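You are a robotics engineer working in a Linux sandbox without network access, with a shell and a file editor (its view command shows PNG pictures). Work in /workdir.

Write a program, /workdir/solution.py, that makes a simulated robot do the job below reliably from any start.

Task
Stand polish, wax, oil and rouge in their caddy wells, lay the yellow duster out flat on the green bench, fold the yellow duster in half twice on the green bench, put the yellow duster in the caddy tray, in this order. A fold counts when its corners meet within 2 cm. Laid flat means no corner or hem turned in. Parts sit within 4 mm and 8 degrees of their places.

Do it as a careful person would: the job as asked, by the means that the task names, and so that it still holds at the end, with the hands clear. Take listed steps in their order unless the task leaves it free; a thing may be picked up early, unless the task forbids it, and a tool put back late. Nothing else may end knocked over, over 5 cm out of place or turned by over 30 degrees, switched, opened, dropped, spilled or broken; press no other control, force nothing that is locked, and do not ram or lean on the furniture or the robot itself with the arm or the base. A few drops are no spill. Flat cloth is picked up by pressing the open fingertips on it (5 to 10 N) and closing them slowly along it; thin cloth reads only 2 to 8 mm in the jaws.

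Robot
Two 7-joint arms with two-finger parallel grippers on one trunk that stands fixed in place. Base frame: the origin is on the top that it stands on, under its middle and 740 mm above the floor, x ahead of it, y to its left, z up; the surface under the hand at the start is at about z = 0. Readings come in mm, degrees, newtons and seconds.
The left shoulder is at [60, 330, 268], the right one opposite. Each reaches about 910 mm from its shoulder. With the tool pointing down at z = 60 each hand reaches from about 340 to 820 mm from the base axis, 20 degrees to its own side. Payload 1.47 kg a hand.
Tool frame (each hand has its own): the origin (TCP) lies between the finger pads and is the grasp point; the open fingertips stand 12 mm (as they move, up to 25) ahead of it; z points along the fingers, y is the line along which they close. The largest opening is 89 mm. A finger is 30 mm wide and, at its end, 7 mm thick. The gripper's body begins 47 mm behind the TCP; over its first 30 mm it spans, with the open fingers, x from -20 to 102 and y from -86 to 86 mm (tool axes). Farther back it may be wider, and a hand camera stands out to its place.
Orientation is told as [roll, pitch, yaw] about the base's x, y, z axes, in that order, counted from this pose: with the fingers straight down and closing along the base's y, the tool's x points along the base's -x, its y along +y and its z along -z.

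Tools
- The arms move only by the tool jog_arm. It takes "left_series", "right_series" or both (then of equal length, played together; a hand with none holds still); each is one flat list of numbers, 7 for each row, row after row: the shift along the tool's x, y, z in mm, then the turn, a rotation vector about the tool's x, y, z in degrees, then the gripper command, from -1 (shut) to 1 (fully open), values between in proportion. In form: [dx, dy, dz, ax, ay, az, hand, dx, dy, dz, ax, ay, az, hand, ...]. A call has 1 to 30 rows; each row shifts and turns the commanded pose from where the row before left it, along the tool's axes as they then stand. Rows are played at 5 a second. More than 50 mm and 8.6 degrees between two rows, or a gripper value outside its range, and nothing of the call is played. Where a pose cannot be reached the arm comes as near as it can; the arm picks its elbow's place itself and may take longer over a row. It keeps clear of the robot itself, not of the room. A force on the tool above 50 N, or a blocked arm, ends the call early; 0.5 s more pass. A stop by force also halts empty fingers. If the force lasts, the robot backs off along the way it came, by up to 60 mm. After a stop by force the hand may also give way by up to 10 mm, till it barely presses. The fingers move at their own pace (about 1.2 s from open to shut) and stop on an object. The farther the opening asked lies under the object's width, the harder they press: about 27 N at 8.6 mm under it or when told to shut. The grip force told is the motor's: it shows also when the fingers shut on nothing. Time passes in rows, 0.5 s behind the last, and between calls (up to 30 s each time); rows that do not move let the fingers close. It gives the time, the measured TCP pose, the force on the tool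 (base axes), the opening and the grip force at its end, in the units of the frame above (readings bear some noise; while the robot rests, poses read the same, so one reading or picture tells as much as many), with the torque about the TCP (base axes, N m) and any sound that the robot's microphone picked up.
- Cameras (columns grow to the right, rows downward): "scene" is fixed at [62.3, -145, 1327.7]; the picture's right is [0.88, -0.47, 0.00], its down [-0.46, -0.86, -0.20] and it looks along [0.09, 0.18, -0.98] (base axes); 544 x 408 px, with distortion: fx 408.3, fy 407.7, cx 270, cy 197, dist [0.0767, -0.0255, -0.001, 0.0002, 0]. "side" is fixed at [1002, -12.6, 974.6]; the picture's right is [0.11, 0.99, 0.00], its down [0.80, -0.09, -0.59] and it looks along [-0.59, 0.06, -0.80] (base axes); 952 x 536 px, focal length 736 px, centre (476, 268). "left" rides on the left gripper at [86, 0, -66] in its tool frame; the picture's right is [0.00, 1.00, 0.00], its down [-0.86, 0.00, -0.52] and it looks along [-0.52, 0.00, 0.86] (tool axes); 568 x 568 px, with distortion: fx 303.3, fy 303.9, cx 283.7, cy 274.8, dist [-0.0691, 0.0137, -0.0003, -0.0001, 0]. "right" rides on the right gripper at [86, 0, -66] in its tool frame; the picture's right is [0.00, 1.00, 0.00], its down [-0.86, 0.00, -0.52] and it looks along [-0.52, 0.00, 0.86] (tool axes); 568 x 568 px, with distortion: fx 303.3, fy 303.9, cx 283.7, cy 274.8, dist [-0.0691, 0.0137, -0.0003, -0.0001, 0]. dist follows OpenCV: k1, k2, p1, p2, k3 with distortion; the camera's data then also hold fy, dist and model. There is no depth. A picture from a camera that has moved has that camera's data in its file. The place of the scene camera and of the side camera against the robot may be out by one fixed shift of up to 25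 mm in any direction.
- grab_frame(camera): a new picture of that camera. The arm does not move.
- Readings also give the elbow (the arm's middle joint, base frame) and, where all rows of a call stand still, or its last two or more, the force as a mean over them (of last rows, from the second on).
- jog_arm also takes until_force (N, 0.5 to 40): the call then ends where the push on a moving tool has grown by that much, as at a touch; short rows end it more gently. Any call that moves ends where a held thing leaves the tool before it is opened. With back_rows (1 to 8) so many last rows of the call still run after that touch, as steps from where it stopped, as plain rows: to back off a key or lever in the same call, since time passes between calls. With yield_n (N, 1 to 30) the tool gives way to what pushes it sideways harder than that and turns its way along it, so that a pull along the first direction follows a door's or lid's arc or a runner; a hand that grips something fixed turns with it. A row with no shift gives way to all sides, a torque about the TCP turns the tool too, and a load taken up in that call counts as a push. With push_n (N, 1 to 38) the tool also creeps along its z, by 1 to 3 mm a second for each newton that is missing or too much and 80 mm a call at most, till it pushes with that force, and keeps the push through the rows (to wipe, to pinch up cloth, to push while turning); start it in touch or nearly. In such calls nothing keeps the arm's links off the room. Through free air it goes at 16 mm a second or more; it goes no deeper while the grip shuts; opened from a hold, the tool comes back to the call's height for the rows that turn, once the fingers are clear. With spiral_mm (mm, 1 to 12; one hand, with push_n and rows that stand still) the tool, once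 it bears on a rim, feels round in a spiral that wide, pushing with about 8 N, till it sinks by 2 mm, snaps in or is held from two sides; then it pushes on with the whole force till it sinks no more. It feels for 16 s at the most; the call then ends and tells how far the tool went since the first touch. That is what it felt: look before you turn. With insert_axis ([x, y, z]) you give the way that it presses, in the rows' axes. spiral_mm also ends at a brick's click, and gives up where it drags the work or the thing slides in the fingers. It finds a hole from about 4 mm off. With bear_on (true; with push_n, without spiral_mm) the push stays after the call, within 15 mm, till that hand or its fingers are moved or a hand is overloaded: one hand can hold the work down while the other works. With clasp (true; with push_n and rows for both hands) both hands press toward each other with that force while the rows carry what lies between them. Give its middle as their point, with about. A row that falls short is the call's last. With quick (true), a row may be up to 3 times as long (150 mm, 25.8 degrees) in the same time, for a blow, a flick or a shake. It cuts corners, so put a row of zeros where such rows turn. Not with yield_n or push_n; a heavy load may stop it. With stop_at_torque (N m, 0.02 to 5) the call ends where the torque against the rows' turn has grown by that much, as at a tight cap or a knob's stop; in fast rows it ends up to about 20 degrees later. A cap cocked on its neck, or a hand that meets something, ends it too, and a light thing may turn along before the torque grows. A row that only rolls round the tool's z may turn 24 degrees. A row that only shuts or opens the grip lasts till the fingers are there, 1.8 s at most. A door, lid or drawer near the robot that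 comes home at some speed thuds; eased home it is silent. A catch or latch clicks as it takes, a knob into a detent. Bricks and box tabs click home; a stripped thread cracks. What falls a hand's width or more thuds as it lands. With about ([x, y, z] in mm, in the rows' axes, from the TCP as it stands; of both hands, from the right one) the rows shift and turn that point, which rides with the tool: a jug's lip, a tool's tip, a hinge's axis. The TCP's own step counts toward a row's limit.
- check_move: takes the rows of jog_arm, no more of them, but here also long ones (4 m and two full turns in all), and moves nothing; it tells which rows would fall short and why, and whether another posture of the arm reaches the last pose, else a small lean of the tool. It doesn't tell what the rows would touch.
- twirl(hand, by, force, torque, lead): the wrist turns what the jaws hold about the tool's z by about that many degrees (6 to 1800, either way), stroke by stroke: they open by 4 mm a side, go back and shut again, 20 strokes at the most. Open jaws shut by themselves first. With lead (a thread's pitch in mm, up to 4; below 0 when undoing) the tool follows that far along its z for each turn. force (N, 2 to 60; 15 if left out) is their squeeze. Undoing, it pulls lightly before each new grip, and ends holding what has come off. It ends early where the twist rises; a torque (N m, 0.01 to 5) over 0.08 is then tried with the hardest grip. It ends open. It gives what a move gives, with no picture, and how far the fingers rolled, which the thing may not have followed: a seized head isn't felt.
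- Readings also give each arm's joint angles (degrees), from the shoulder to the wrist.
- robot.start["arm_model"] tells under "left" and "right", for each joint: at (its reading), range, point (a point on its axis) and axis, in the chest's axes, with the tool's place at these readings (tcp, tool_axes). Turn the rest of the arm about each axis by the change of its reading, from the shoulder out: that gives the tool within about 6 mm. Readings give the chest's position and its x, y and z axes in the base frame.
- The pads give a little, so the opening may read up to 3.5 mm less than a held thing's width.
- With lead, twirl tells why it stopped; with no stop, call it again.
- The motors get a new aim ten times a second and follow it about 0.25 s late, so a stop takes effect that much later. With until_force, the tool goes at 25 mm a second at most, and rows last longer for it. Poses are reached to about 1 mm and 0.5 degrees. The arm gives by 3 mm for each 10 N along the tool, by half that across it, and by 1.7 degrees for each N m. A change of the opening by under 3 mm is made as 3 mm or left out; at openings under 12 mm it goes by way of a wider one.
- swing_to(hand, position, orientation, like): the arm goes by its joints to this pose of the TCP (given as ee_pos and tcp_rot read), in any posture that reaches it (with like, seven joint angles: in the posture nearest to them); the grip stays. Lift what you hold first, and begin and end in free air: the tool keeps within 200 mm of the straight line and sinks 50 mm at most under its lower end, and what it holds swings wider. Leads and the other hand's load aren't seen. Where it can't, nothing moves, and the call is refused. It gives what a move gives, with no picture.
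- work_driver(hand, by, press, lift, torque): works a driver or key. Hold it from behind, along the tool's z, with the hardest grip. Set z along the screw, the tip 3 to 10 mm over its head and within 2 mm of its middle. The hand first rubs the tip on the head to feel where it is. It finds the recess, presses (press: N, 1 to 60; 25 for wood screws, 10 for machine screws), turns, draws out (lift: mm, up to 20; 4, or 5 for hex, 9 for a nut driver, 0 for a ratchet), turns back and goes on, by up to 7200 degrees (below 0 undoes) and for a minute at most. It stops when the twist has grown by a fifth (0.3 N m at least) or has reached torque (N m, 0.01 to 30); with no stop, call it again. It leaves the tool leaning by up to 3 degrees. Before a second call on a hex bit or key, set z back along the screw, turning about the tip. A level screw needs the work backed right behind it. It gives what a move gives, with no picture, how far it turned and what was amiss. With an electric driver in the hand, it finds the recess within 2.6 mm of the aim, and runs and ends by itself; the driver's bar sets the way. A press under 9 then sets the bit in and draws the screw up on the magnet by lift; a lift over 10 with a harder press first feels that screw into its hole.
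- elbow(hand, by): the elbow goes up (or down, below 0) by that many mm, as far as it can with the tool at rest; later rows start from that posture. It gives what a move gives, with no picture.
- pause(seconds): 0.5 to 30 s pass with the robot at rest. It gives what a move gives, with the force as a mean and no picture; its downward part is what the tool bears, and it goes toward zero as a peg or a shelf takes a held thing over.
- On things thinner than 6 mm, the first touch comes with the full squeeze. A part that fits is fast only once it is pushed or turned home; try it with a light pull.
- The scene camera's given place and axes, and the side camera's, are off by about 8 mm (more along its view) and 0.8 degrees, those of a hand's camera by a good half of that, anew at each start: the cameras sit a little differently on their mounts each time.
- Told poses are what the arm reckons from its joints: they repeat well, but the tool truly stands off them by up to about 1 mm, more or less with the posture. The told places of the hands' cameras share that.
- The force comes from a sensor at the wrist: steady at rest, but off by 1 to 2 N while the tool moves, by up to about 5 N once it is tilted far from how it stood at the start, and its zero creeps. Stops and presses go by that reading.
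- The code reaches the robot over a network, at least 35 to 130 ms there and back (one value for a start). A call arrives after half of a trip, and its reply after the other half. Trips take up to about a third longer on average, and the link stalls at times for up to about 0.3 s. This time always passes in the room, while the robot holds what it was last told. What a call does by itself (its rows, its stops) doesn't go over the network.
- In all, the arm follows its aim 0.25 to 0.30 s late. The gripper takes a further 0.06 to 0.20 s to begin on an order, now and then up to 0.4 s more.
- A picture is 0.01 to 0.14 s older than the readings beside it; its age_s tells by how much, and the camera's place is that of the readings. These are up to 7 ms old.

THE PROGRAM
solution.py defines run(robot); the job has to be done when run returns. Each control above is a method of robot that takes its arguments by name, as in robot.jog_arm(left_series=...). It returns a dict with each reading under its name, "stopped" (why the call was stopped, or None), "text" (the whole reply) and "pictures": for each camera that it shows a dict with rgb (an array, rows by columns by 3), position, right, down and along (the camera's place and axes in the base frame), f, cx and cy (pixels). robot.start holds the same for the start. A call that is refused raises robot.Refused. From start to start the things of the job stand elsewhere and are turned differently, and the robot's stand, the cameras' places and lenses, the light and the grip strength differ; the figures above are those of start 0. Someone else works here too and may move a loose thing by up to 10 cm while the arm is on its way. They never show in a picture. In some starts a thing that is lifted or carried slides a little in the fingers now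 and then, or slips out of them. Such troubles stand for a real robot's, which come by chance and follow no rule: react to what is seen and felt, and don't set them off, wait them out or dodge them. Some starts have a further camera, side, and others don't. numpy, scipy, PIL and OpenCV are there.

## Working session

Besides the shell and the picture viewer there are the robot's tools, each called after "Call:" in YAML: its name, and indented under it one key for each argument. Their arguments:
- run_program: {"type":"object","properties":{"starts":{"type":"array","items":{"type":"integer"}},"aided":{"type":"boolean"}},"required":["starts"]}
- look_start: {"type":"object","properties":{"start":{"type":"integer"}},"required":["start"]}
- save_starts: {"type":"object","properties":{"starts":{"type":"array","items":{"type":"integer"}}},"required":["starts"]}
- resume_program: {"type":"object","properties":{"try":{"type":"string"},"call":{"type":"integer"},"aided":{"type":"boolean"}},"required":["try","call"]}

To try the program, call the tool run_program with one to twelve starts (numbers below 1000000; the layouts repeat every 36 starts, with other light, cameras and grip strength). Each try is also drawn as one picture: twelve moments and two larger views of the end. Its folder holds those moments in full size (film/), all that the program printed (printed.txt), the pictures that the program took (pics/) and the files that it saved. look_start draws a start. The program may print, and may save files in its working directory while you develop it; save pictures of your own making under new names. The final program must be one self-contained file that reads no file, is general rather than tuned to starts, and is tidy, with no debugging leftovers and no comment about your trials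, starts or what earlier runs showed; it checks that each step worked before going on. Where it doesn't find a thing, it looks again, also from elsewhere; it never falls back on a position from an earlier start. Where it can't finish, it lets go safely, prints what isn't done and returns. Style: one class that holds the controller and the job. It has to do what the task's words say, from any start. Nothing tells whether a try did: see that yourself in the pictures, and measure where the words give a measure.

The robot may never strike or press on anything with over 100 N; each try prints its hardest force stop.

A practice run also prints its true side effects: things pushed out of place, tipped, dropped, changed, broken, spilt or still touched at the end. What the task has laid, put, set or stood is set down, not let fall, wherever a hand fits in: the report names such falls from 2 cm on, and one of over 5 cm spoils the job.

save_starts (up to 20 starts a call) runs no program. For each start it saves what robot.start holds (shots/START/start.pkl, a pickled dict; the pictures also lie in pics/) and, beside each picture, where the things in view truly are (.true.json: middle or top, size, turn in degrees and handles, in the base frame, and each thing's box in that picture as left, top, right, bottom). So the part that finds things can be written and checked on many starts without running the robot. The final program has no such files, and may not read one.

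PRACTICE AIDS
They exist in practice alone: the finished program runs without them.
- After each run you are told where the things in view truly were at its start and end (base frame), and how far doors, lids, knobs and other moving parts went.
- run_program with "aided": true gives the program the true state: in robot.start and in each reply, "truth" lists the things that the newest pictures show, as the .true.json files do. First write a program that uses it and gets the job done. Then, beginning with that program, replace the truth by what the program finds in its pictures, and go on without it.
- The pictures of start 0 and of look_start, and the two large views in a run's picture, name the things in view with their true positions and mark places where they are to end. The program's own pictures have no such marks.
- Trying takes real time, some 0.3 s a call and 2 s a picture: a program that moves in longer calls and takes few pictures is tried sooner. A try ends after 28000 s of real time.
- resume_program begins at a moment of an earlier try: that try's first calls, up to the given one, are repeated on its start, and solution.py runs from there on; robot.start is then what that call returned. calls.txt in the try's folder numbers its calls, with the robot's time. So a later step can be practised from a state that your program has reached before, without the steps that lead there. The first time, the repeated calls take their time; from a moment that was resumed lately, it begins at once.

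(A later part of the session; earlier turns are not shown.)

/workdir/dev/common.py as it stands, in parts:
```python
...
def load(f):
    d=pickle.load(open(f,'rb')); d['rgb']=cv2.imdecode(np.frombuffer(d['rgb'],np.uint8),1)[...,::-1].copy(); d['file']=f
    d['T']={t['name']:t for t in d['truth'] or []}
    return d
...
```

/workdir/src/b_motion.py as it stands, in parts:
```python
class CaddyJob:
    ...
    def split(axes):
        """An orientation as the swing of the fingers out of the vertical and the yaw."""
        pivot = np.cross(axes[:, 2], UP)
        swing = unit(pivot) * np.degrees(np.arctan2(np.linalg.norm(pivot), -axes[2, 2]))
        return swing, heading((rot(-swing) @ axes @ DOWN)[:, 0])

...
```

```bash
cd /workdir; grep -v "found\|caddy \[" runs/022_start14/log.txt | head -70 | cut -c1-230
```

```text
[11 19s 32r] calibrated [400.7, 300.8, 0.1] [-2.6, -2.6, 0.5, 0.3, 0.2, 0.5]
[11 19s 36r] plans polish [[-11.8, 130, 0, 12.0], [-11.2, 150, 0, 12.0]]
[14 25s 48r] PART polish_hover [358.0, 101.0, 57.0] -39.0 0
[14 25s 48r] hover polish [358.8, 101.1, 8.9] [-0.0, 0.0, 100.0] 90.8
[14 25s 48r] cloth under fingers 0
[17 33s 59r] gripped polish 37.7 [358.9, 100.6, 66.7] [-0.4, -0.6, 0.7]
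[18 38s 69r] HITCH stopped in row 22 (left hand): the held thing left the tool; the commanded pose is now the measured one
[26 55s 104r] plans polish [[26.5, 179.2, 72, 7.6], [39.5, 179.2, 65, 4.9]]
[29 60s 113r] PART polish_hover [369.0, 269.0, 33.0] 1.0 90
[29 60s 113r] hover polish [370.7, 221.2, 33.9] [-3.0, 100.0, -0.6] 89.3
[29 60s 113r] cloth under fingers 0
[32 68s 123r] gripped polish 37.7 [369.2, 275.3, 46.8] [-0.3, 0.2, 0.7]
[33 74s 138r] HITCH stopped in row 27 (left hand): the held thing left the tool; the commanded pose is now the measured one
[41 87s 168r] plans polish [[111.0, 177.8, 72, -3.2], [112.4, 177.8, 65, -3.2]]
[44 96s 182r] PART polish_hover [504.0, 300.0, 33.0] 29.0 90
[44 96s 182r] hover polish [481.1, 342.3, 33.6] [48.1, -87.7, -0.5] 82.9
[44 96s 182r] cloth under fingers 0
[46 100s 188r] HITCH the hand met something on its way to the polish
[54 113s 219r] plans polish [[111.6, 177.5, 72, -3.4], [112.4, 177.5, 65, -3.4]]
[57 122s 231r] PART polish_hover [502.0, 299.0, 33.0] 29.0 90
[57 122s 231r] hover polish [479.4, 340.8, 33.7] [48.3, -87.5, -0.5] 87.4
[57 122s 231r] cloth under fingers 0
[59 127s 238r] HITCH the hand met something on its way to the polish
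[67 139s 267r] plans polish [[114.8, 178.7, 65, -3.6], [115.5, 178.7, 72, -3.6]]
[70 149s 280r] PART polish_hover [502.0, 299.0, 33.0] 29.0 90
[70 149s 280r] hover polish [479.5, 340.2, 33.8] [48.3, -87.6, -0.6] 84.2
[70 149s 280r] cloth under fingers 0
[72 153s 285r] HITCH the hand met something on its way to the polish
[80 166s 311r] plans polish [[115.9, 179.6, 72, -3.7], [116.6, 179.6, 65, -3.7]]
[83 175s 323r] PART polish_hover [502.0, 299.0, 33.0] 29.0 90
[83 175s 323r] hover polish [480.1, 340.8, 34.5] [48.1, -87.7, -0.9] 87.7
[83 175s 323r] cloth under fingers 0
[85 180s 329r] HITCH the hand met something on its way to the polish
[93 193s 353r] plans polish [[114.0, -179.9, 65, -3.6], [114.4, -179.9, 72, -3.6]]
[96 202s 367r] PART polish_hover [502.0, 299.0, 33.0] 29.0 90
[96 202s 367r] hover polish [479.8, 341.3, 33.3] [47.8, -87.9, -0.6] 83.4
[96 202s 367r] cloth under fingers 0
[98 206s 373r] HITCH the hand met something on its way to the polish
[106 219s 398r] plans polish [[112.2, 179.2, 72, -3.4], [113.5, 179.2, 65, -3.4]]
[109 228s 411r] PART polish_hover [502.0, 299.0, 33.0] 29.0 90
[109 228s 411r] hover polish [479.4, 340.9, 33.7] [48.1, -87.7, -0.3] 88.7
[109 228s 411r] cloth under fingers 0
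[111 232s 417r] HITCH the hand met something on its way to the polish
[119 245s 441r] plans polish [[111.5, -179.2, 72, -3.4], [113.4, -179.2, 65, -3.4]]
[122 253s 454r] PART polish_hover [502.0, 299.0, 33.0] 29.0 90
[122 253s 454r] hover polish [478.8, 340.8, 33.1] [48.2, -87.6, -0.4] 88.3
[122 253s 454r] cloth under fingers 0
[124 258s 460r] HITCH the hand met something on its way to the polish
[132 271s 483r] plans wax [[-8.1, 280, 0, 11.3], [-8.0, 100, 0, 10.7]]
[136 277s 493r] PART wax_hover [450.0, 146.0, 34.0] -169.0 0
[136 277s 493r] hover wax [450.8, 143.6, 7.1] [-0.0, -0.0, 100.0] 95.8
[136 277s 493r] cloth under fingers 0
[139 284s 503r] gripped wax 48.1 [451.0, 143.6, 58.6] [-0.3, -0.3, -0.1]
[140 287s 507r] HITCH stopped in row 10 (left hand): the held thing left the tool; the commanded pose is now the measured one
[183 388s 667r] plans wax [[21.0, -179.1, 72, 14.1], [43.2, -179.1, 90, 26.2]]
[187 402s 683r] PART wax_hover [420.0, 238.0, 38.0] 180.0 90
[187 402s 683r] hover wax [419.0, 213.2, 36.7] [1.1, 99.9, 4.8] 56.1
[187 402s 683r] cloth under fingers 0
[190 409s 692r] gripped wax 47.6 [420.3, 247.6, 45.5] [-0.2, -0.1, 0.7]
[193 419s 709r] PART wax_tray [440.0, 249.0, 84.0] 1.0 3
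[193 419s 709r] in hand wax was [[-30.9, -0.0, 17.6], 72, 48] seen [[-31.0, -0.0, 20.4], 69.9, 48] 77.0
[195 422s 715r] tray wax [0.1, -0.7, 1.4] [-0.4, -0.7, 0.0]
[204 438s 742r] plans wax [[-16.3, 70, 0, 18.3], [-14.7, 250, 0, 18.3]]
[207 448s 751r] PART wax_hover [441.0, 249.0, 39.0] 1.0 0
[207 448s 751r] hover wax [440.8, 248.8, 13.3] [-0.0, 0.0, 100.0] 99.7
[207 448s 751r] cloth under fingers 0
[210 455s 758r] gripped wax 47.6 [440.7, 248.6, 64.7] [0.2, -0.2, 0.6]
[213 464s 768r] PART wax_held [293.0, 278.0, 84.0] -162.0 0
[213 464s 768r] in hand wax was [[-0.2, 0.0, 51.4], 0, 48] seen [[-2.7, 0.0, 51.4], 1.9, 48] 62.9
[213 464s 768r] well [291.2, 278.1, 41.0] was [292.0, 278.0, 41.0] 86.3
```

```bash
cd /workdir; for s in 6 10 8; do echo == $s; grep "caddy \[\|HITCH\|down \|spiral\|tug\|bench" runs/022_start$s/log.txt | head -24 | cut -c1-130; python3 - <<E
import sys; sys.path.insert(0,'dev')
import glob,pickle
last=None
for f in sorted(glob.glob('runs/022_start$s/p*.pkl')):
    d=pickle.load(open(f,'rb'))
    for t in d['truth'] or []:
        if 'oak' in t['name']:
            c=(t['centre'][:2],t['yaw'])
            if c!=last: print(f.split('/')[-1],c)
            last=c
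E
done
```

```text
== 6
[7 15s 24r] caddy [401.4, 351.5, -0.4] [3.6, -1.2, -10.3, -0.1, -0.5, 0.0] 93.0
[20 45s 86r] down polish 27.2 [-0.1, -0.3, 0.7]
[28 62s 118r] caddy [400.6, 351.4, -0.1] [2.3, -1.4, -10.4, -0.1, -0.2, -0.2] 89.7
[35 80s 153r] HITCH stopped in row 7 (left hand): the held thing left the tool; the commanded pose is now the measured one
[43 92s 178r] caddy [400.4, 351.3, -0.0] [2.3, -1.4, -10.4, -0.1, -0.2, -0.2] 88.4
[62 135s 263r] caddy [402.3, 372.9, 3.1] [2.3, -1.4, -10.4, -0.1, -0.2, -0.2] 87.3
[73 156s 304r] down wax 27.4 [0.3, -0.4, 0.7]
[81 172s 331r] caddy [402.0, 373.0, 3.1] [2.3, -1.4, -10.4, -0.1, -0.2, -0.2] 86.2
[88 190s 362r] HITCH stopped in row 14 (left hand): the held thing left the tool; the commanded pose is now the measured one
[96 206s 389r] caddy [402.2, 372.9, 3.0] [2.3, -1.4, -10.4, -0.1, -0.2, -0.2] 86.6
[116 248s 466r] caddy [402.2, 372.9, 3.0] [2.3, -1.4, -10.4, -0.1, -0.2, -0.2] 86.4
[127 278s 517r] down oil 27.9 [0.5, -0.4, 0.8]
[135 294s 543r] caddy [402.4, 373.0, 3.0] [2.3, -1.4, -10.4, -0.1, -0.2, -0.2] 86.7
[146 323s 591r] down rouge 26.4 [0.3, -0.1, 0.2]
[154 339s 616r] caddy [402.2, 373.0, 3.1] [2.3, -1.4, -10.4, -0.1, -0.2, -0.2] 82.8
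[157 346s 627r] TRUE bench [[448, -5, 1], [516, -84, 2], [371, -19, 51], [370, 32, 1]] 67.0 20.0 max 186.5
[157 346s 627r] bench 598.0 119.0
[282 634s 1496r] CYCLE HITCH the left hand has no proper hold of the duster
p005_left_survey.pkl ([400.0, 351.0], 90.0)
p060_left_survey.pkl ([402.0, 373.0], 93.0)
== 10
[8 14s 24r] caddy [400.4, 351.3, -0.1] [4.7, 2.3, -1.2, -0.1, -0.1, 0.4] 92.0
[22 43s 86r] down polish 26.7 [-0.2, 0.2, 0.8]
[30 59s 119r] caddy [400.1, 351.2, 0.1] [4.2, 1.5, -1.2, -0.2, -0.0, 0.3] 87.8
[33 66s 136r] HITCH the wax is no longer where it was
[41 82s 170r] caddy [400.2, 351.1, 0.0] [4.2, 1.5, -1.2, -0.2, -0.0, 0.3] 85.4
[45 90s 187r] HITCH the wax is no longer where it was
[54 107s 219r] caddy [399.9, 351.0, 0.0] [4.2, 1.5, -1.2, -0.2, -0.0, 0.3] 87.1
[58 115s 236r] HITCH the wax is no longer where it was
[67 133s 268r] caddy [399.9, 350.9, 0.1] [4.2, 1.5, -1.2, -0.2, -0.0, 0.3] 85.9
[78 159s 321r] down wax 2.6 [0.0, -0.1, -0.8]
[79 176s 366r] spiral wax 28.2 [6.0, -3.8, 5.6]
[88 193s 396r] caddy [396.7, 345.1, 0.4] [4.2, 1.5, -1.2, -0.2, -0.0, 0.3] 85.3
[95 213s 433r] HITCH stopped in row 15 (left hand): the held thing left the tool; the commanded pose is now the measured one
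[103 228s 460r] caddy [396.7, 345.2, 0.4] [4.2, 1.5, -1.2, -0.2, -0.0, 0.3] 84.0
[114 253s 505r] down oil 3.4 [0.2, -0.1, -0.4]
[115 264s 535r] spiral oil 28.9 [3.8, 2.9, 6.6]
[123 280s 563r] caddy [397.2, 339.8, 1.3] [4.2, 1.5, -1.2, -0.2, -0.0, 0.3] 85.2
[130 302s 596r] HITCH stopped in row 17 (left hand): the held thing left the tool; the commanded pose is now the measured one
[138 316s 619r] caddy [397.3, 339.8, 1.3] [4.2, 1.5, -1.2, -0.2, -0.0, 0.3] 85.2
[149 341s 662r] down rouge 26.0 [-0.5, -0.8, 0.8]
[157 358s 688r] caddy [397.3, 339.9, 1.3] [4.2, 1.5, -1.2, -0.2, -0.0, 0.3] 83.9
[159 364s 699r] TRUE bench [[469, -33, 1], [538, -111, 1], [407, -52, 45], [355, -10, 1]] 63.0 21.0 max 209.0
[159 364s 699r] bench 597.0 119.0
p005_left_survey.pkl ([400.0, 351.0], 90.0)
p086_left_survey.pkl ([397.0, 345.0], 90.0)
p121_left_survey.pkl ([397.0, 340.0], 91.0)
== 8
[6 12s 22r] caddy [402.2, 349.5, -0.9] [5.3, -2.2, 4.5, -0.1, -0.6, 0.3] 94.2
[19 40s 84r] down polish 27.1 [-1.0, -0.3, 1.0]
[27 57s 117r] caddy [401.6, 349.5, -0.7] [4.6, -2.3, 4.7, -0.1, -0.4, 0.1] 86.6
[40 88s 184r] down wax 3.3 [0.2, -2.1, -1.2]
[41 99s 214r] spiral wax 28.3 [-0.5, -5.3, 9.9]
[49 116s 248r] caddy [392.6, 348.6, -0.3] [4.6, -2.3, 4.7, -0.1, -0.4, 0.1] 85.7
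[60 142s 300r] down oil 28.0 [-0.2, 0.0, 1.4]
[68 159s 327r] caddy [393.0, 349.0, -0.3] [4.6, -2.3, 4.7, -0.1, -0.4, 0.1] 84.0
[87 202s 409r] caddy [393.0, 348.9, -0.4] [4.6, -2.3, 4.7, -0.1, -0.4, 0.1] 86.2
[98 226s 455r] down rouge 26.5 [0.0, 0.1, 0.0]
[106 242s 482r] caddy [393.0, 348.7, -0.4] [4.6, -2.3, 4.7, -0.1, -0.4, 0.1] 73.4
[108 247s 493r] TRUE bench [[414, 4, 1], [486, -80, 7], [365, -20, 62], [275, 13, 4]] 65.0 23.0 max 230.6
[108 247s 493r] bench 595.0 117.0
[194 460s 1234r] CYCLE HITCH the left hand has no proper hold of the duster
p004_left_survey.pkl ([400.0, 351.0], 90.0)
p047_left_survey.pkl ([391.0, 350.0], 90.0)
p066_left_survey.pkl ([392.0, 350.0], 90.0)
```

```bash
cd /workdir; MAX=900 python3 dev/seq.py 022
```

```text
== 0 bench@89/392r 
  Va44a34w52rf[60,36,19,84]s[52,6,0,20] |91:l22 D p5 |104:l37 n80w44 p2/2 s257 |118:l38 f113w52 p3/4 s251 |132:l71 NEARn97w44 p2/2 s250O |148:l76 |157:h100[1,1,1,1] LEFTn0w44 p7/2 s249Cd |174:l91 NEARn89w52 p3/10 s257O |188:l66 |196:h100[1,7,1,17] FLAT p2/2 |209:F1(4,8) p9 |226:F2(43) H(the duster's corners do not meet) 
  Va44a14w52rf[60,36,19,16]s[52,6,0,20] |231:l28 f123w52 p0/7 H(l) |244:l27 f118w52 p2/4 s185 H(stopped in row 9 (left hand): the held thing) |260:l16 D p8 |273:l19 D p8
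== 10 bench@159/699r 
  Va44a34w52rf[54,0,19,16]s[52,6,0,20] |161:l21 D p7 |174:l30 n69w44 p8/6 s198 |187:l52 n89w44 p9/8 s216 |202:l53 n91w52 p2/4 s183 |217:l53 n82w52 p10/5 s204 |232:l50 n83w52 p11/4 s226 |247:l58 n84w44 p3/2 s252 |262:l61 n76w52 p8/3 s200 |275:l52 n86w44 p5/3 s201 |288:l54 n89w52 p5/3 s202 |303:l51 n79w52 p5/4 s187
== 12 bench@107/471r 
  Va44a14w52rf[54,0,19,16]s[52,6,0,20] |109:l21 D p9 |121:l28 n66w44 p6/8 s228 |134:l37 f44w52 p12/3 s320 |147:l28 f110w44 p2/3 s373 |159:l42 |167:h42 |175:h42 n109w44 p6/3 s280 |187:l66 n102w52 p8/4 s313 |202:l68 NEARn105w44 p2/7 s238O |215:l70 |223:h100[1,1,3,6] FLAT p3/3 |237:F1(4,5) p3/4 H(l) 
  Va44a34w52rf[60,36,19,84]s[52,6,26,20] |249:l48 f89w44 p8/6 s266 |262:l46 n91w44 p8/2 s272
== 14 bench@284/937r 
  Va44a14w52rf[60,36,19,16]s[52,6,0,20] |286:l23 D p4 |298:l30 n86w44 p4/3 s340 |310:l41 |318:h42 n34w44 p12/3 s261 |330:l59 n87w44 p12/3 s286 |344:l84 |353:h86 NEARn90w44 p3/2 s243O |368:l72 |378:h99[1,1,1,1] LEFTn0w52 p2/2 s233Cd |395:l88 LEFTn1w52 p3/9 s230Cp |414:l88 LEFTn0w44 p2/2 s201Cd |431:l86 LEFTn5w52 p2/3 s217Cp
== 17 bench@90/364r 
  Va44a34w52rf[54,0,19,16]s[52,6,0,20] |92:l21 D p11 |105:l34 n62w52 p8/8 s192 |119:l33 n88w44 p8/2 s237 |131:l67 LEFTn-1w44 p9/8 s272Cp |150:l68 LEFTn3w44 p7/12 s242Cd |167:l69 LEFTn1w52 p3/9 s237Cp |186:l80 |195:h85 LEFTn6w52 p8/2 s214Cp |214:l84 NEARn89w44 p8/10 s259O |228:l54 |236:h93 |244:h91 f96w52 p3/8 s262 |256:l75 NEARn99w44 p2/8 s262O |270:l63 |279:h100[7,7,1,1] |287:h100[7,7,2,1] FLAT p3/3 |301:F1(4,10) p4/4 H(stopped in row 28 (right hand): the force on) 
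  Va44a14w52rf[60,36,19,84]s[52,6,0,20]
== 18 bench@104/489r 
  Va44a34w52rf[60,36,19,16]s[52,6,26,20] |106:l22 D p10 |118:l28 n69w52 p4/7 s244 |131:l40 f120w52 p2/4 s239 |143:l54 n100w52 p12/8 s169 |158:l46 n72w52 p8/8 H(stopped in row 1 (right hand): the held thin) |172:l50 n68w44 p4/9 s205 |186:l49 n89w44 p2/8 s196 |201:l59 n93w52 p4/4 s201 |216:l58 n86w44 p2/3 s242 |229:l67 NEARn89w52 p3/3 s234O |245:l49 |254:h90 |263:h91 LEFTn6w52 p2/2 s207Cd |280:l88 LEFTn0w44 p2/2 s203Cd
== 2 bench@91/378r 
  Va44a14w52rf[60,36,19,16]s[52,6,26,20] |94:l21 D p7 |107:l26 n98w44 p6/7 s329 |122:l45 |130:h45 |138:h45 n117w44 p5/3 s222 |150:l39 |159:h40 f80w44 p6/3 s316 |172:l69 NEARn84w44 p6/5 s266O |187:l51 |197:h90 |207:h92 LEFTn-3w44 p5/2 s244Cp |227:l84 NEARn90w52 p10/8 s248O |242:l51 |252:h94 |262:h100[3,1,1,1] FLAT p2/7 |277:F1(5,14) p9/74 H(r) H(let_go stopped in row 4 (right hand): the he) 
  Va44a14w52rf[60,36,19,84]s[52,6,26,20]
== 21 bench@88/405r 
  Va44a14w52rf[60,36,19,84]s[52,6,0,20] |90:l22 D p6 |102:l32 n96w44 p4/2 s317 |114:l49 |122:h50 n117w44 p6/3 s297 |135:l73 |145:h74 NEARn86w52 p2/2 s248O |160:l56 |168:h87 LEFTn0w44 p6/6 s212Cd |185:l80 LEFTn-1w52 p2/7 s215Cd |202:l88 NEARn88w44 p5/5 H(stopped in row 1 (left hand): the held thing) |215:l85 LEFTn4w52 p6/2 s238Cd |233:l86 LEFTn0w44 p6/6 s209Cp |252:l90 LEFTn0w52 p2/8 s214Cd |270:l80 LEFTn-4w52 p9/8 H(stopped in row 1 (right hand): the held thin) |281:l81 LEFTn-4w52 p8/2 s205Cd
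== 27 bench@91/413r 
  Va44a34w52rf[60,36,19,84]s[52,6,26,20] |93:l20 D p12 |105:l39 n74w44 p7/2 s275 |120:l41 f108w52 p3/8 s227 |133:l32 f113w44 p2/9 s329 |147:l44 |156:h46 |165:h46 n67w44 p8/2 s260 |180:l69 NEARn93w52 p2/4 s226O |193:l58 |201:h98[-1,9,1,5] |209:h98[1,9,1,5] LEFTn0w52 p2/2 s235Cd |226:l90 f89w44 p3/2 s256 |238:l79 NEARn86w44 p2/2 s239O |252:l71 |260:h100[1,1,3,1] FLAT p3/2 |274:F1(6,10) p4 |291:F2(26) p9 H(l) 
  Va44a34w52rf[60,36,19,16]s[52,6,26,20]
== 5 bench@105/498r 
  Va44a34w52rf[60,36,19,84]s[52,6,26,20] |107:l21 D p2 |120:l29 n89w44 p3/4 s184 |132:l50 n78w52 p5/8 s256 |144:l80 NEARn89w52 p7/9 s244O |158:l77 |166:h100[1,1,6,1] LEFTn0w44 p7/2 s248Cp |185:l83 NEARn90w52 p3/8 s246O |199:l52 |207:h93 |215:h100[1,2,1,12] FLAT p3/3 |228:F1(4,16) p4 |244:F2(36) p4 H(l) 
  Va44a14w52rf[54,0,19,16]s[52,6,26,20] |256:l25 f110w52 p6/8 s169 |270:l33 n117w52 p3/13 s170
== 6 bench@157/627r 
  Va44a14w52rf[60,36,19,84]s[52,6,0,20] |160:l20 D p7 |173:l30 n85w52 p2/13 s166 |188:l33 |197:h34 n114w44 p2/6 s271 |211:l94 LEFTn1w52 p2/2 s235Cp |230:l86 NEARn82w52 p4/3 s229O |244:l57 |252:h99[1,-6,-6,1] |260:h100[1,4,1,1] FLAT p2/2 |274:F1(2,3) p3 H(l) 
  Va44a34w52rf[60,36,19,84]s[52,6,26,20] |288:l43 n92w52 p5/4 s269 |301:l39 f94w52 p7/6 s259 |313:l51 f89w44 p5/2 s257 |325:l46 n83w52 p12/4 s226
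== 8 bench@108/493r 
  Va44a34w52rf[54,0,19,16]s[52,6,0,20] |110:l23 D p5 |123:l27 n79w52 p4/3 s245 |136:l55 n89w52 p2/3 s261 |149:l70 NEARn100w44 p4/2 s245O |165:l75 |174:h100[1,1,1,12] FLAT p3/2 |188:F1(3,9) p2/4 H(l) 
  Va44a14w52rf[60,36,19,84]s[52,6,26,20] |200:l47 f89w52 p5/7 s310 |213:l44 n89w44 p8/5 s306 |225:l39 n93w44 p8/2 s317 |238:l82 NEARn90w52 p2/2 s242O |254:l71 |263:h100[1,1,1,8] FLAT p3/2 |276:F1(1,2) p4 |293:F2(20) p8 |308:ST(42) STOWED 
  Va44a14w52rf[60,36,19,16]s[52,6,26,20]
```

```bash
cd /workdir; grep -h -A1 "pinched" runs/02[12]_start*/log.txt | grep -c . ; for f in runs/022_start*/log.txt; do awk '/TRUE fold1/{on=1} on&&/pinched|lifted|TRUE fold|TRUE stow|HITCH|VARIANT|eased/{print} /CYCLE/{on=0}' $f | grep -v VARIANT | cut -c1-200 | sed "s/^/$(basename $(dirname $f) | cut -d_ -f2) /" ; done | head -70
```

```text
1133
start0 [209 475s 1389r] TRUE fold1 [[567, -255, 1], [569, 82, 9], [570, 85, 1], [568, -251, 1]] 9.0 51.0 max 340.0
start0 [214 484s 1411r] eased [['left', [488.8, -87.5, 26.3], [0.3, 1.7, 19.2], 37.2]]
start0 [215 484s 1413r] snap eased [[566, -250, 1], [569, 72, 9], [569, 75, 1], [568, -246, 1]] 34.0 0.5
start0 [216 487s 1430r] pinched [['left', [489.2, -86.5, 27.1], [-0.3, 3.5, 16.9], 9.2]]
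start0 [217 488s 1435r] lifted [4.1]
start0 [218 488s 1436r] snap lifted2 [[564, -240, 2], [564, 65, 9], [565, 69, 1], [565, -239, 1]] 54.0 0.4
start0 [226 506s 1501r] TRUE fold2 [[585, 37, 2], [586, 29, 1], [608, 5, 0], [607, -1, 2]] 23.0 28.0 max 43.9
start0 [226 506s 1501r] CYCLE HITCH the duster's corners do not meet
start12 [237 583s 1595r] TRUE fold1 [[569, -254, 4], [570, 81, 3], [570, 85, 1], [568, -249, 1]] 11.0 51.0 max 339.0
start12 [243 602s 1651r] pinched [['left', [557.6, -87.4, 27.2], [-0.8, 0.7, 18.7], 2.7], ['right', [423.5, -78.8, 26.6], [0.2, -0.8, 20.8], 4.1]]
start12 [243 602s 1651r] CYCLE HITCH the left hand has no proper hold of the duster
start17 [301 685s 2126r] TRUE fold1 [[568, -250, 12], [570, 80, 9], [572, 87, 1], [568, -247, 9]] 13.0 52.0 max 337.2
start17 [307 707s 2185r] pinched [['left', [561.6, -84.3, 26.7], [-0.9, 1.4, 18.7], 4.3], ['right', [425.9, -77.2, 26.6], [0.3, 0.7, 19.8], 4.3]]
start17 [308 708s 2189r] lifted [3.1, 4.3]
start17 [309 708s 2191r] snap lifted2 [[572, -228, 12], [570, 58, 9], [572, 66, 1], [571, -226, 10]] 43.0 0.4
start17 [310 714s 2237r] CYCLE HITCH stopped in row 28 (right hand): the force on the tool passed its limit at 60 N (the readings are from after the stop) (hand on the other arm); the commanded pose is now th
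start2 [277 642s 1815r] TRUE fold1 [[572, -250, 1], [567, 84, 8], [567, 88, 11], [571, -236, 3]] 17.0 53.0 max 338.2
start2 [282 668s 1913r] eased [['left', [557.5, -81.9, 24.1], [-1.1, 2.2, 19.3], 38.0], ['right', [424.7, -77.4, -12.2], [-1.1, -0.6, 20.5], 74.4]]
start2 [283 668s 1915r] snap eased [[554, -233, 1], [566, 58, 8], [566, 61, 11], [557, -221, 2]] 35.0 0.4
start2 [284 690s 2033r] pinched [['left', [557.1, -83.0, 28.2], [-0.7, 0.6, 19.8], 8.8], ['right', [424.8, -77.4, -12.0], [1.2, -0.5, 14.3], 74.0]]
start2 [284 690s 2033r] CYCLE HITCH the right hand has no proper hold of the duster
start27 [274 662s 1885r] TRUE fold1 [[556, 91, 6], [566, -243, 2], [564, -249, 1], [565, 85, 5]] 11.0 52.0 max 340.1
start27 [279 673s 1905r] eased [['left', [483.9, -83.2, 26.5], [-0.1, 1.5, 18.5], 36.0]]
start27 [280 673s 1907r] snap eased [[560, 77, 5], [566, -238, 2], [563, -244, 1], [568, 71, 5]] 26.0 0.5
start27 [281 677s 1925r] pinched [['left', [482.8, -82.7, 26.8], [-1.4, 1.0, 16.1], 4.1]]
start27 [282 678s 1929r] lifted [4.1]
start27 [283 678s 1931r] snap lifted2 [[562, 64, 5], [572, -200, 1], [567, -219, 1], [569, 60, 5]] 59.0 0.4
start27 [291 696s 2008r] TRUE fold2 [[548, 80, 1], [553, 68, 3], [565, 63, 4], [568, 62, 1]] 18.0 27.0 max 26.9
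start27 [297 708s 2046r] pinched [['left', [455.5, -22.8, 28.2], [-4.6, -0.6, 18.8], 9.2]]
start27 [298 709s 2054r] lifted [2.7]
start27 [298 709s 2054r] CYCLE HITCH the left hand has no proper hold of the duster
start5 [228 563s 1520r] TRUE fold1 [[569, -302, 1], [569, 34, 1], [568, 38, 1], [563, -292, 13]] 13.0 51.0 max 340.0
start5 [233 575s 1551r] eased [['left', [487.8, -134.2, 26.5], [0.2, 1.7, 17.7], 37.2]]
start5 [234 575s 1553r] snap eased [[564, -302, 1], [569, 21, 1], [569, 25, 1], [559, -290, 13]] 34.0 0.5
start5 [235 580s 1574r] pinched [['left', [487.6, -133.2, 27.1], [-0.1, 1.8, 15.3], 4.0]]
start5 [236 580s 1580r] lifted [4.0]
start5 [237 580s 1582r] snap lifted2 [[535, -288, 1], [562, -3, 1], [562, 1, 1], [532, -276, 13]] 66.0 0.4
start5 [244 598s 1660r] TRUE fold2 [[589, -33, 1], [561, -12, 3], [562, -9, 2], [580, -38, 14]] 30.0 26.0 max 36.2
start5 [249 608s 1693r] pinched [['left', [456.7, -76.8, 28.0], [-4.7, 2.2, 22.5], 4.4]]
start5 [250 609s 1699r] lifted [4.0]
start5 [250 609s 1699r] CYCLE HITCH the left hand has no proper hold of the duster
start6 [274 617s 1438r] TRUE fold1 [[569, 87, 4], [568, 85, 6], [569, -246, 3], [569, -246, 1]] 10.0 52.0 max 333.0
start6 [279 626s 1456r] eased [['left', [490.4, -83.2, 26.9], [-0.3, 1.6, 19.6], 35.9]]
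start6 [280 626s 1457r] snap eased [[571, 74, 4], [571, 71, 6], [570, -240, 3], [571, -240, 1]] 30.0 0.5
start6 [281 634s 1492r] pinched [['left', [489.9, -83.9, 27.5], [1.2, -0.1, 14.8], 3.1]]
start6 [282 634s 1496r] lifted [2.7]
start6 [282 634s 1496r] CYCLE HITCH the left hand has no proper hold of the duster
start8 [188 442s 1172r] TRUE fold1 [[566, -252, 9], [567, 84, 3], [567, 87, 1], [566, -247, 1]] 9.0 50.0 max 339.1
start8 [194 460s 1234r] pinched [['left', [555.0, -88.0, 27.7], [-3.0, 3.6, 19.6], 2.5], ['right', [419.9, -79.4, 26.3], [0.5, 2.4, 18.8], 3.5]]
start8 [194 460s 1234r] CYCLE HITCH the left hand has no proper hold of the duster
start8 [276 670s 2016r] TRUE fold1 [[564, -252, 2], [568, 84, 3], [566, 84, 1], [563, -251, 1]] 6.0 51.0 max 336.0
start8 [281 680s 2049r] eased [['left', [483.9, -87.0, 26.5], [-0.4, 1.9, 18.7], 37.5]]
start8 [282 680s 2051r] snap eased [[565, -248, 2], [572, 71, 3], [570, 71, 1], [565, -247, 1]] 19.0 0.5
start8 [283 684s 2072r] pinched [['left', [482.5, -87.2, 27.1], [-1.0, 1.6, 16.1], 4.5]]
start8 [284 685s 2078r] lifted [4.5]
start8 [285 685s 2079r] snap lifted2 [[585, -203, 2], [579, 46, 3], [577, 47, 1], [584, -202, 1]] 60.0 0.4
start8 [293 703s 2153r] TRUE fold2 [[536, 94, 1], [546, 76, 1], [546, 79, 3], [548, 80, 4]] 21.0 27.0 max 20.6
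start8 [299 715s 2177r] pinched [['left', [457.4, -22.1, 28.6], [-4.9, -1.8, 19.2], 8.5]]
start8 [300 716s 2181r] lifted [8.0]
start8 [301 716s 2183r] snap lifted3 [[527, 100, 4], [550, 79, 1], [549, 82, 3], [551, 83, 4]] 63.0 0.2
start8 [308 729s 2237r] TRUE stowed [[527, 292, 33], [503, 262, 15], [509, 269, 16], [507, 267, 17]] 47.0 26.0 max 42.4
```

```bash
cd /workdir; cat dev/looks.py; python3 dev/looks.py a 5 0.55 'runs/022_start10/p*_look' 'runs/022_start18/p1[0-9][0-9]_left_look' 2>&1 | tail -3
```

```text
import sys,glob
sys.path.insert(0,'/workdir/dev')
from common import *
out,cols,res=sys.argv[1],int(sys.argv[2]),float(sys.argv[3])
ims=[]
for pat in sys.argv[4:]:
  for d in loads(pat+'.pkl'):
    im=np.ascontiguousarray(ortho(d,130,660,-400,160,2,res)[::-1,::-1])
    t=d['T'].get('yellow duster')
    if t:
        for k,c in enumerate(t['own_corners']):
            p=(int((160-c[1])/res),int((660-c[0])/res)); cv2.circle(im,p,4,(255,0,0),1); cv2.putText(im,str(k),(p[0]+4,p[1]-4),0,0.4,(255,0,0),1)
    f=d['file']
    cv2.putText(im,f.split('/')[3].replace('_start','s')+' '+str(d['n'])+' '+d['tag']+(' %.2f'%t['lies_open'] if t else ''),(3,14),0,0.45,(255,255,255),1); ims.append(im)
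sheet(ims,cols,'/workdir/viz/'+out+'.png'); print(len(ims))
  File "/workdir/dev/common.py", line 11, in sheet
    h=max(i.shape[0] for i in ims); w=max(i.shape[1] for i in ims)
ValueError: max() iterable argument is empty
```

```bash
cd /workdir; cat dev/common.py | head -30; python3 dev/looks.py a 5 1.7 '022_start10/p*_look' '022_start18/p1[0-9][0-9]_left_look' 2>&1 | tail -3
```

```text
import pickle, json, glob, os, numpy as np, cv2
from PIL import Image
def start(i): return pickle.load(open(f'/workdir/shots/{i}/start.pkl','rb'))
def truth(i):
    T={}
    for f in glob.glob(f'/workdir/shots/{i}/pics/*.true.json'):
        for t in json.load(open(f))['things']: T[t['name']]=t
    return T
def sheet(ims,cols,path,scale=1.0):
    ims=[cv2.resize(i,None,fx=scale,fy=scale,interpolation=cv2.INTER_AREA if scale<1 else cv2.INTER_CUBIC) for i in ims]
    h=max(i.shape[0] for i in ims); w=max(i.shape[1] for i in ims)
    rows=(len(ims)+cols-1)//cols
    S=np.zeros((rows*h,cols*w,3),np.uint8)
    for k,i in enumerate(ims):
        if i.ndim==2: i=np.dstack([i]*3)
        S[k//cols*h:k//cols*h+i.shape[0],k%cols*w:k%cols*w+i.shape[1]]=i
    Image.fromarray(S).save(path)
from scipy.spatial.transform import Rotation
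DOWN=np.diag([-1.,1,-1])
def rot(v): return Rotation.from_rotvec(np.asarray(v,float),degrees=True).as_matrix()
def project(p,P):
    C=np.array([p['right'],p['down'],p['along']]); q=(P-p['position'])@C.T
    x=q[...,0]/q[...,2];y=q[...,1]/q[...,2]
    d=p.get('dist'); 
    if d is None: d=[0]*5
    r=x*x+y*y;k=1+r*(d[0]+r*(d[1]+r*d[4]))
    u=x*k+2*d[2]*x*y+d[3]*(r+2*x*x);v=y*k+d[2]*(r+2*y*y)+2*d[3]*x*y
    return np.stack([p['f']*u+p['cx'],p.get('fy',p['f'])*v+p['cy']],-1)
def ortho(p,x0,x1,y0,y1,z,res=1.0):
    X,Y=np.meshgrid(np.arange(x0,x1,res),np.arange(y0,y1,res),indexing='ij')
18
```

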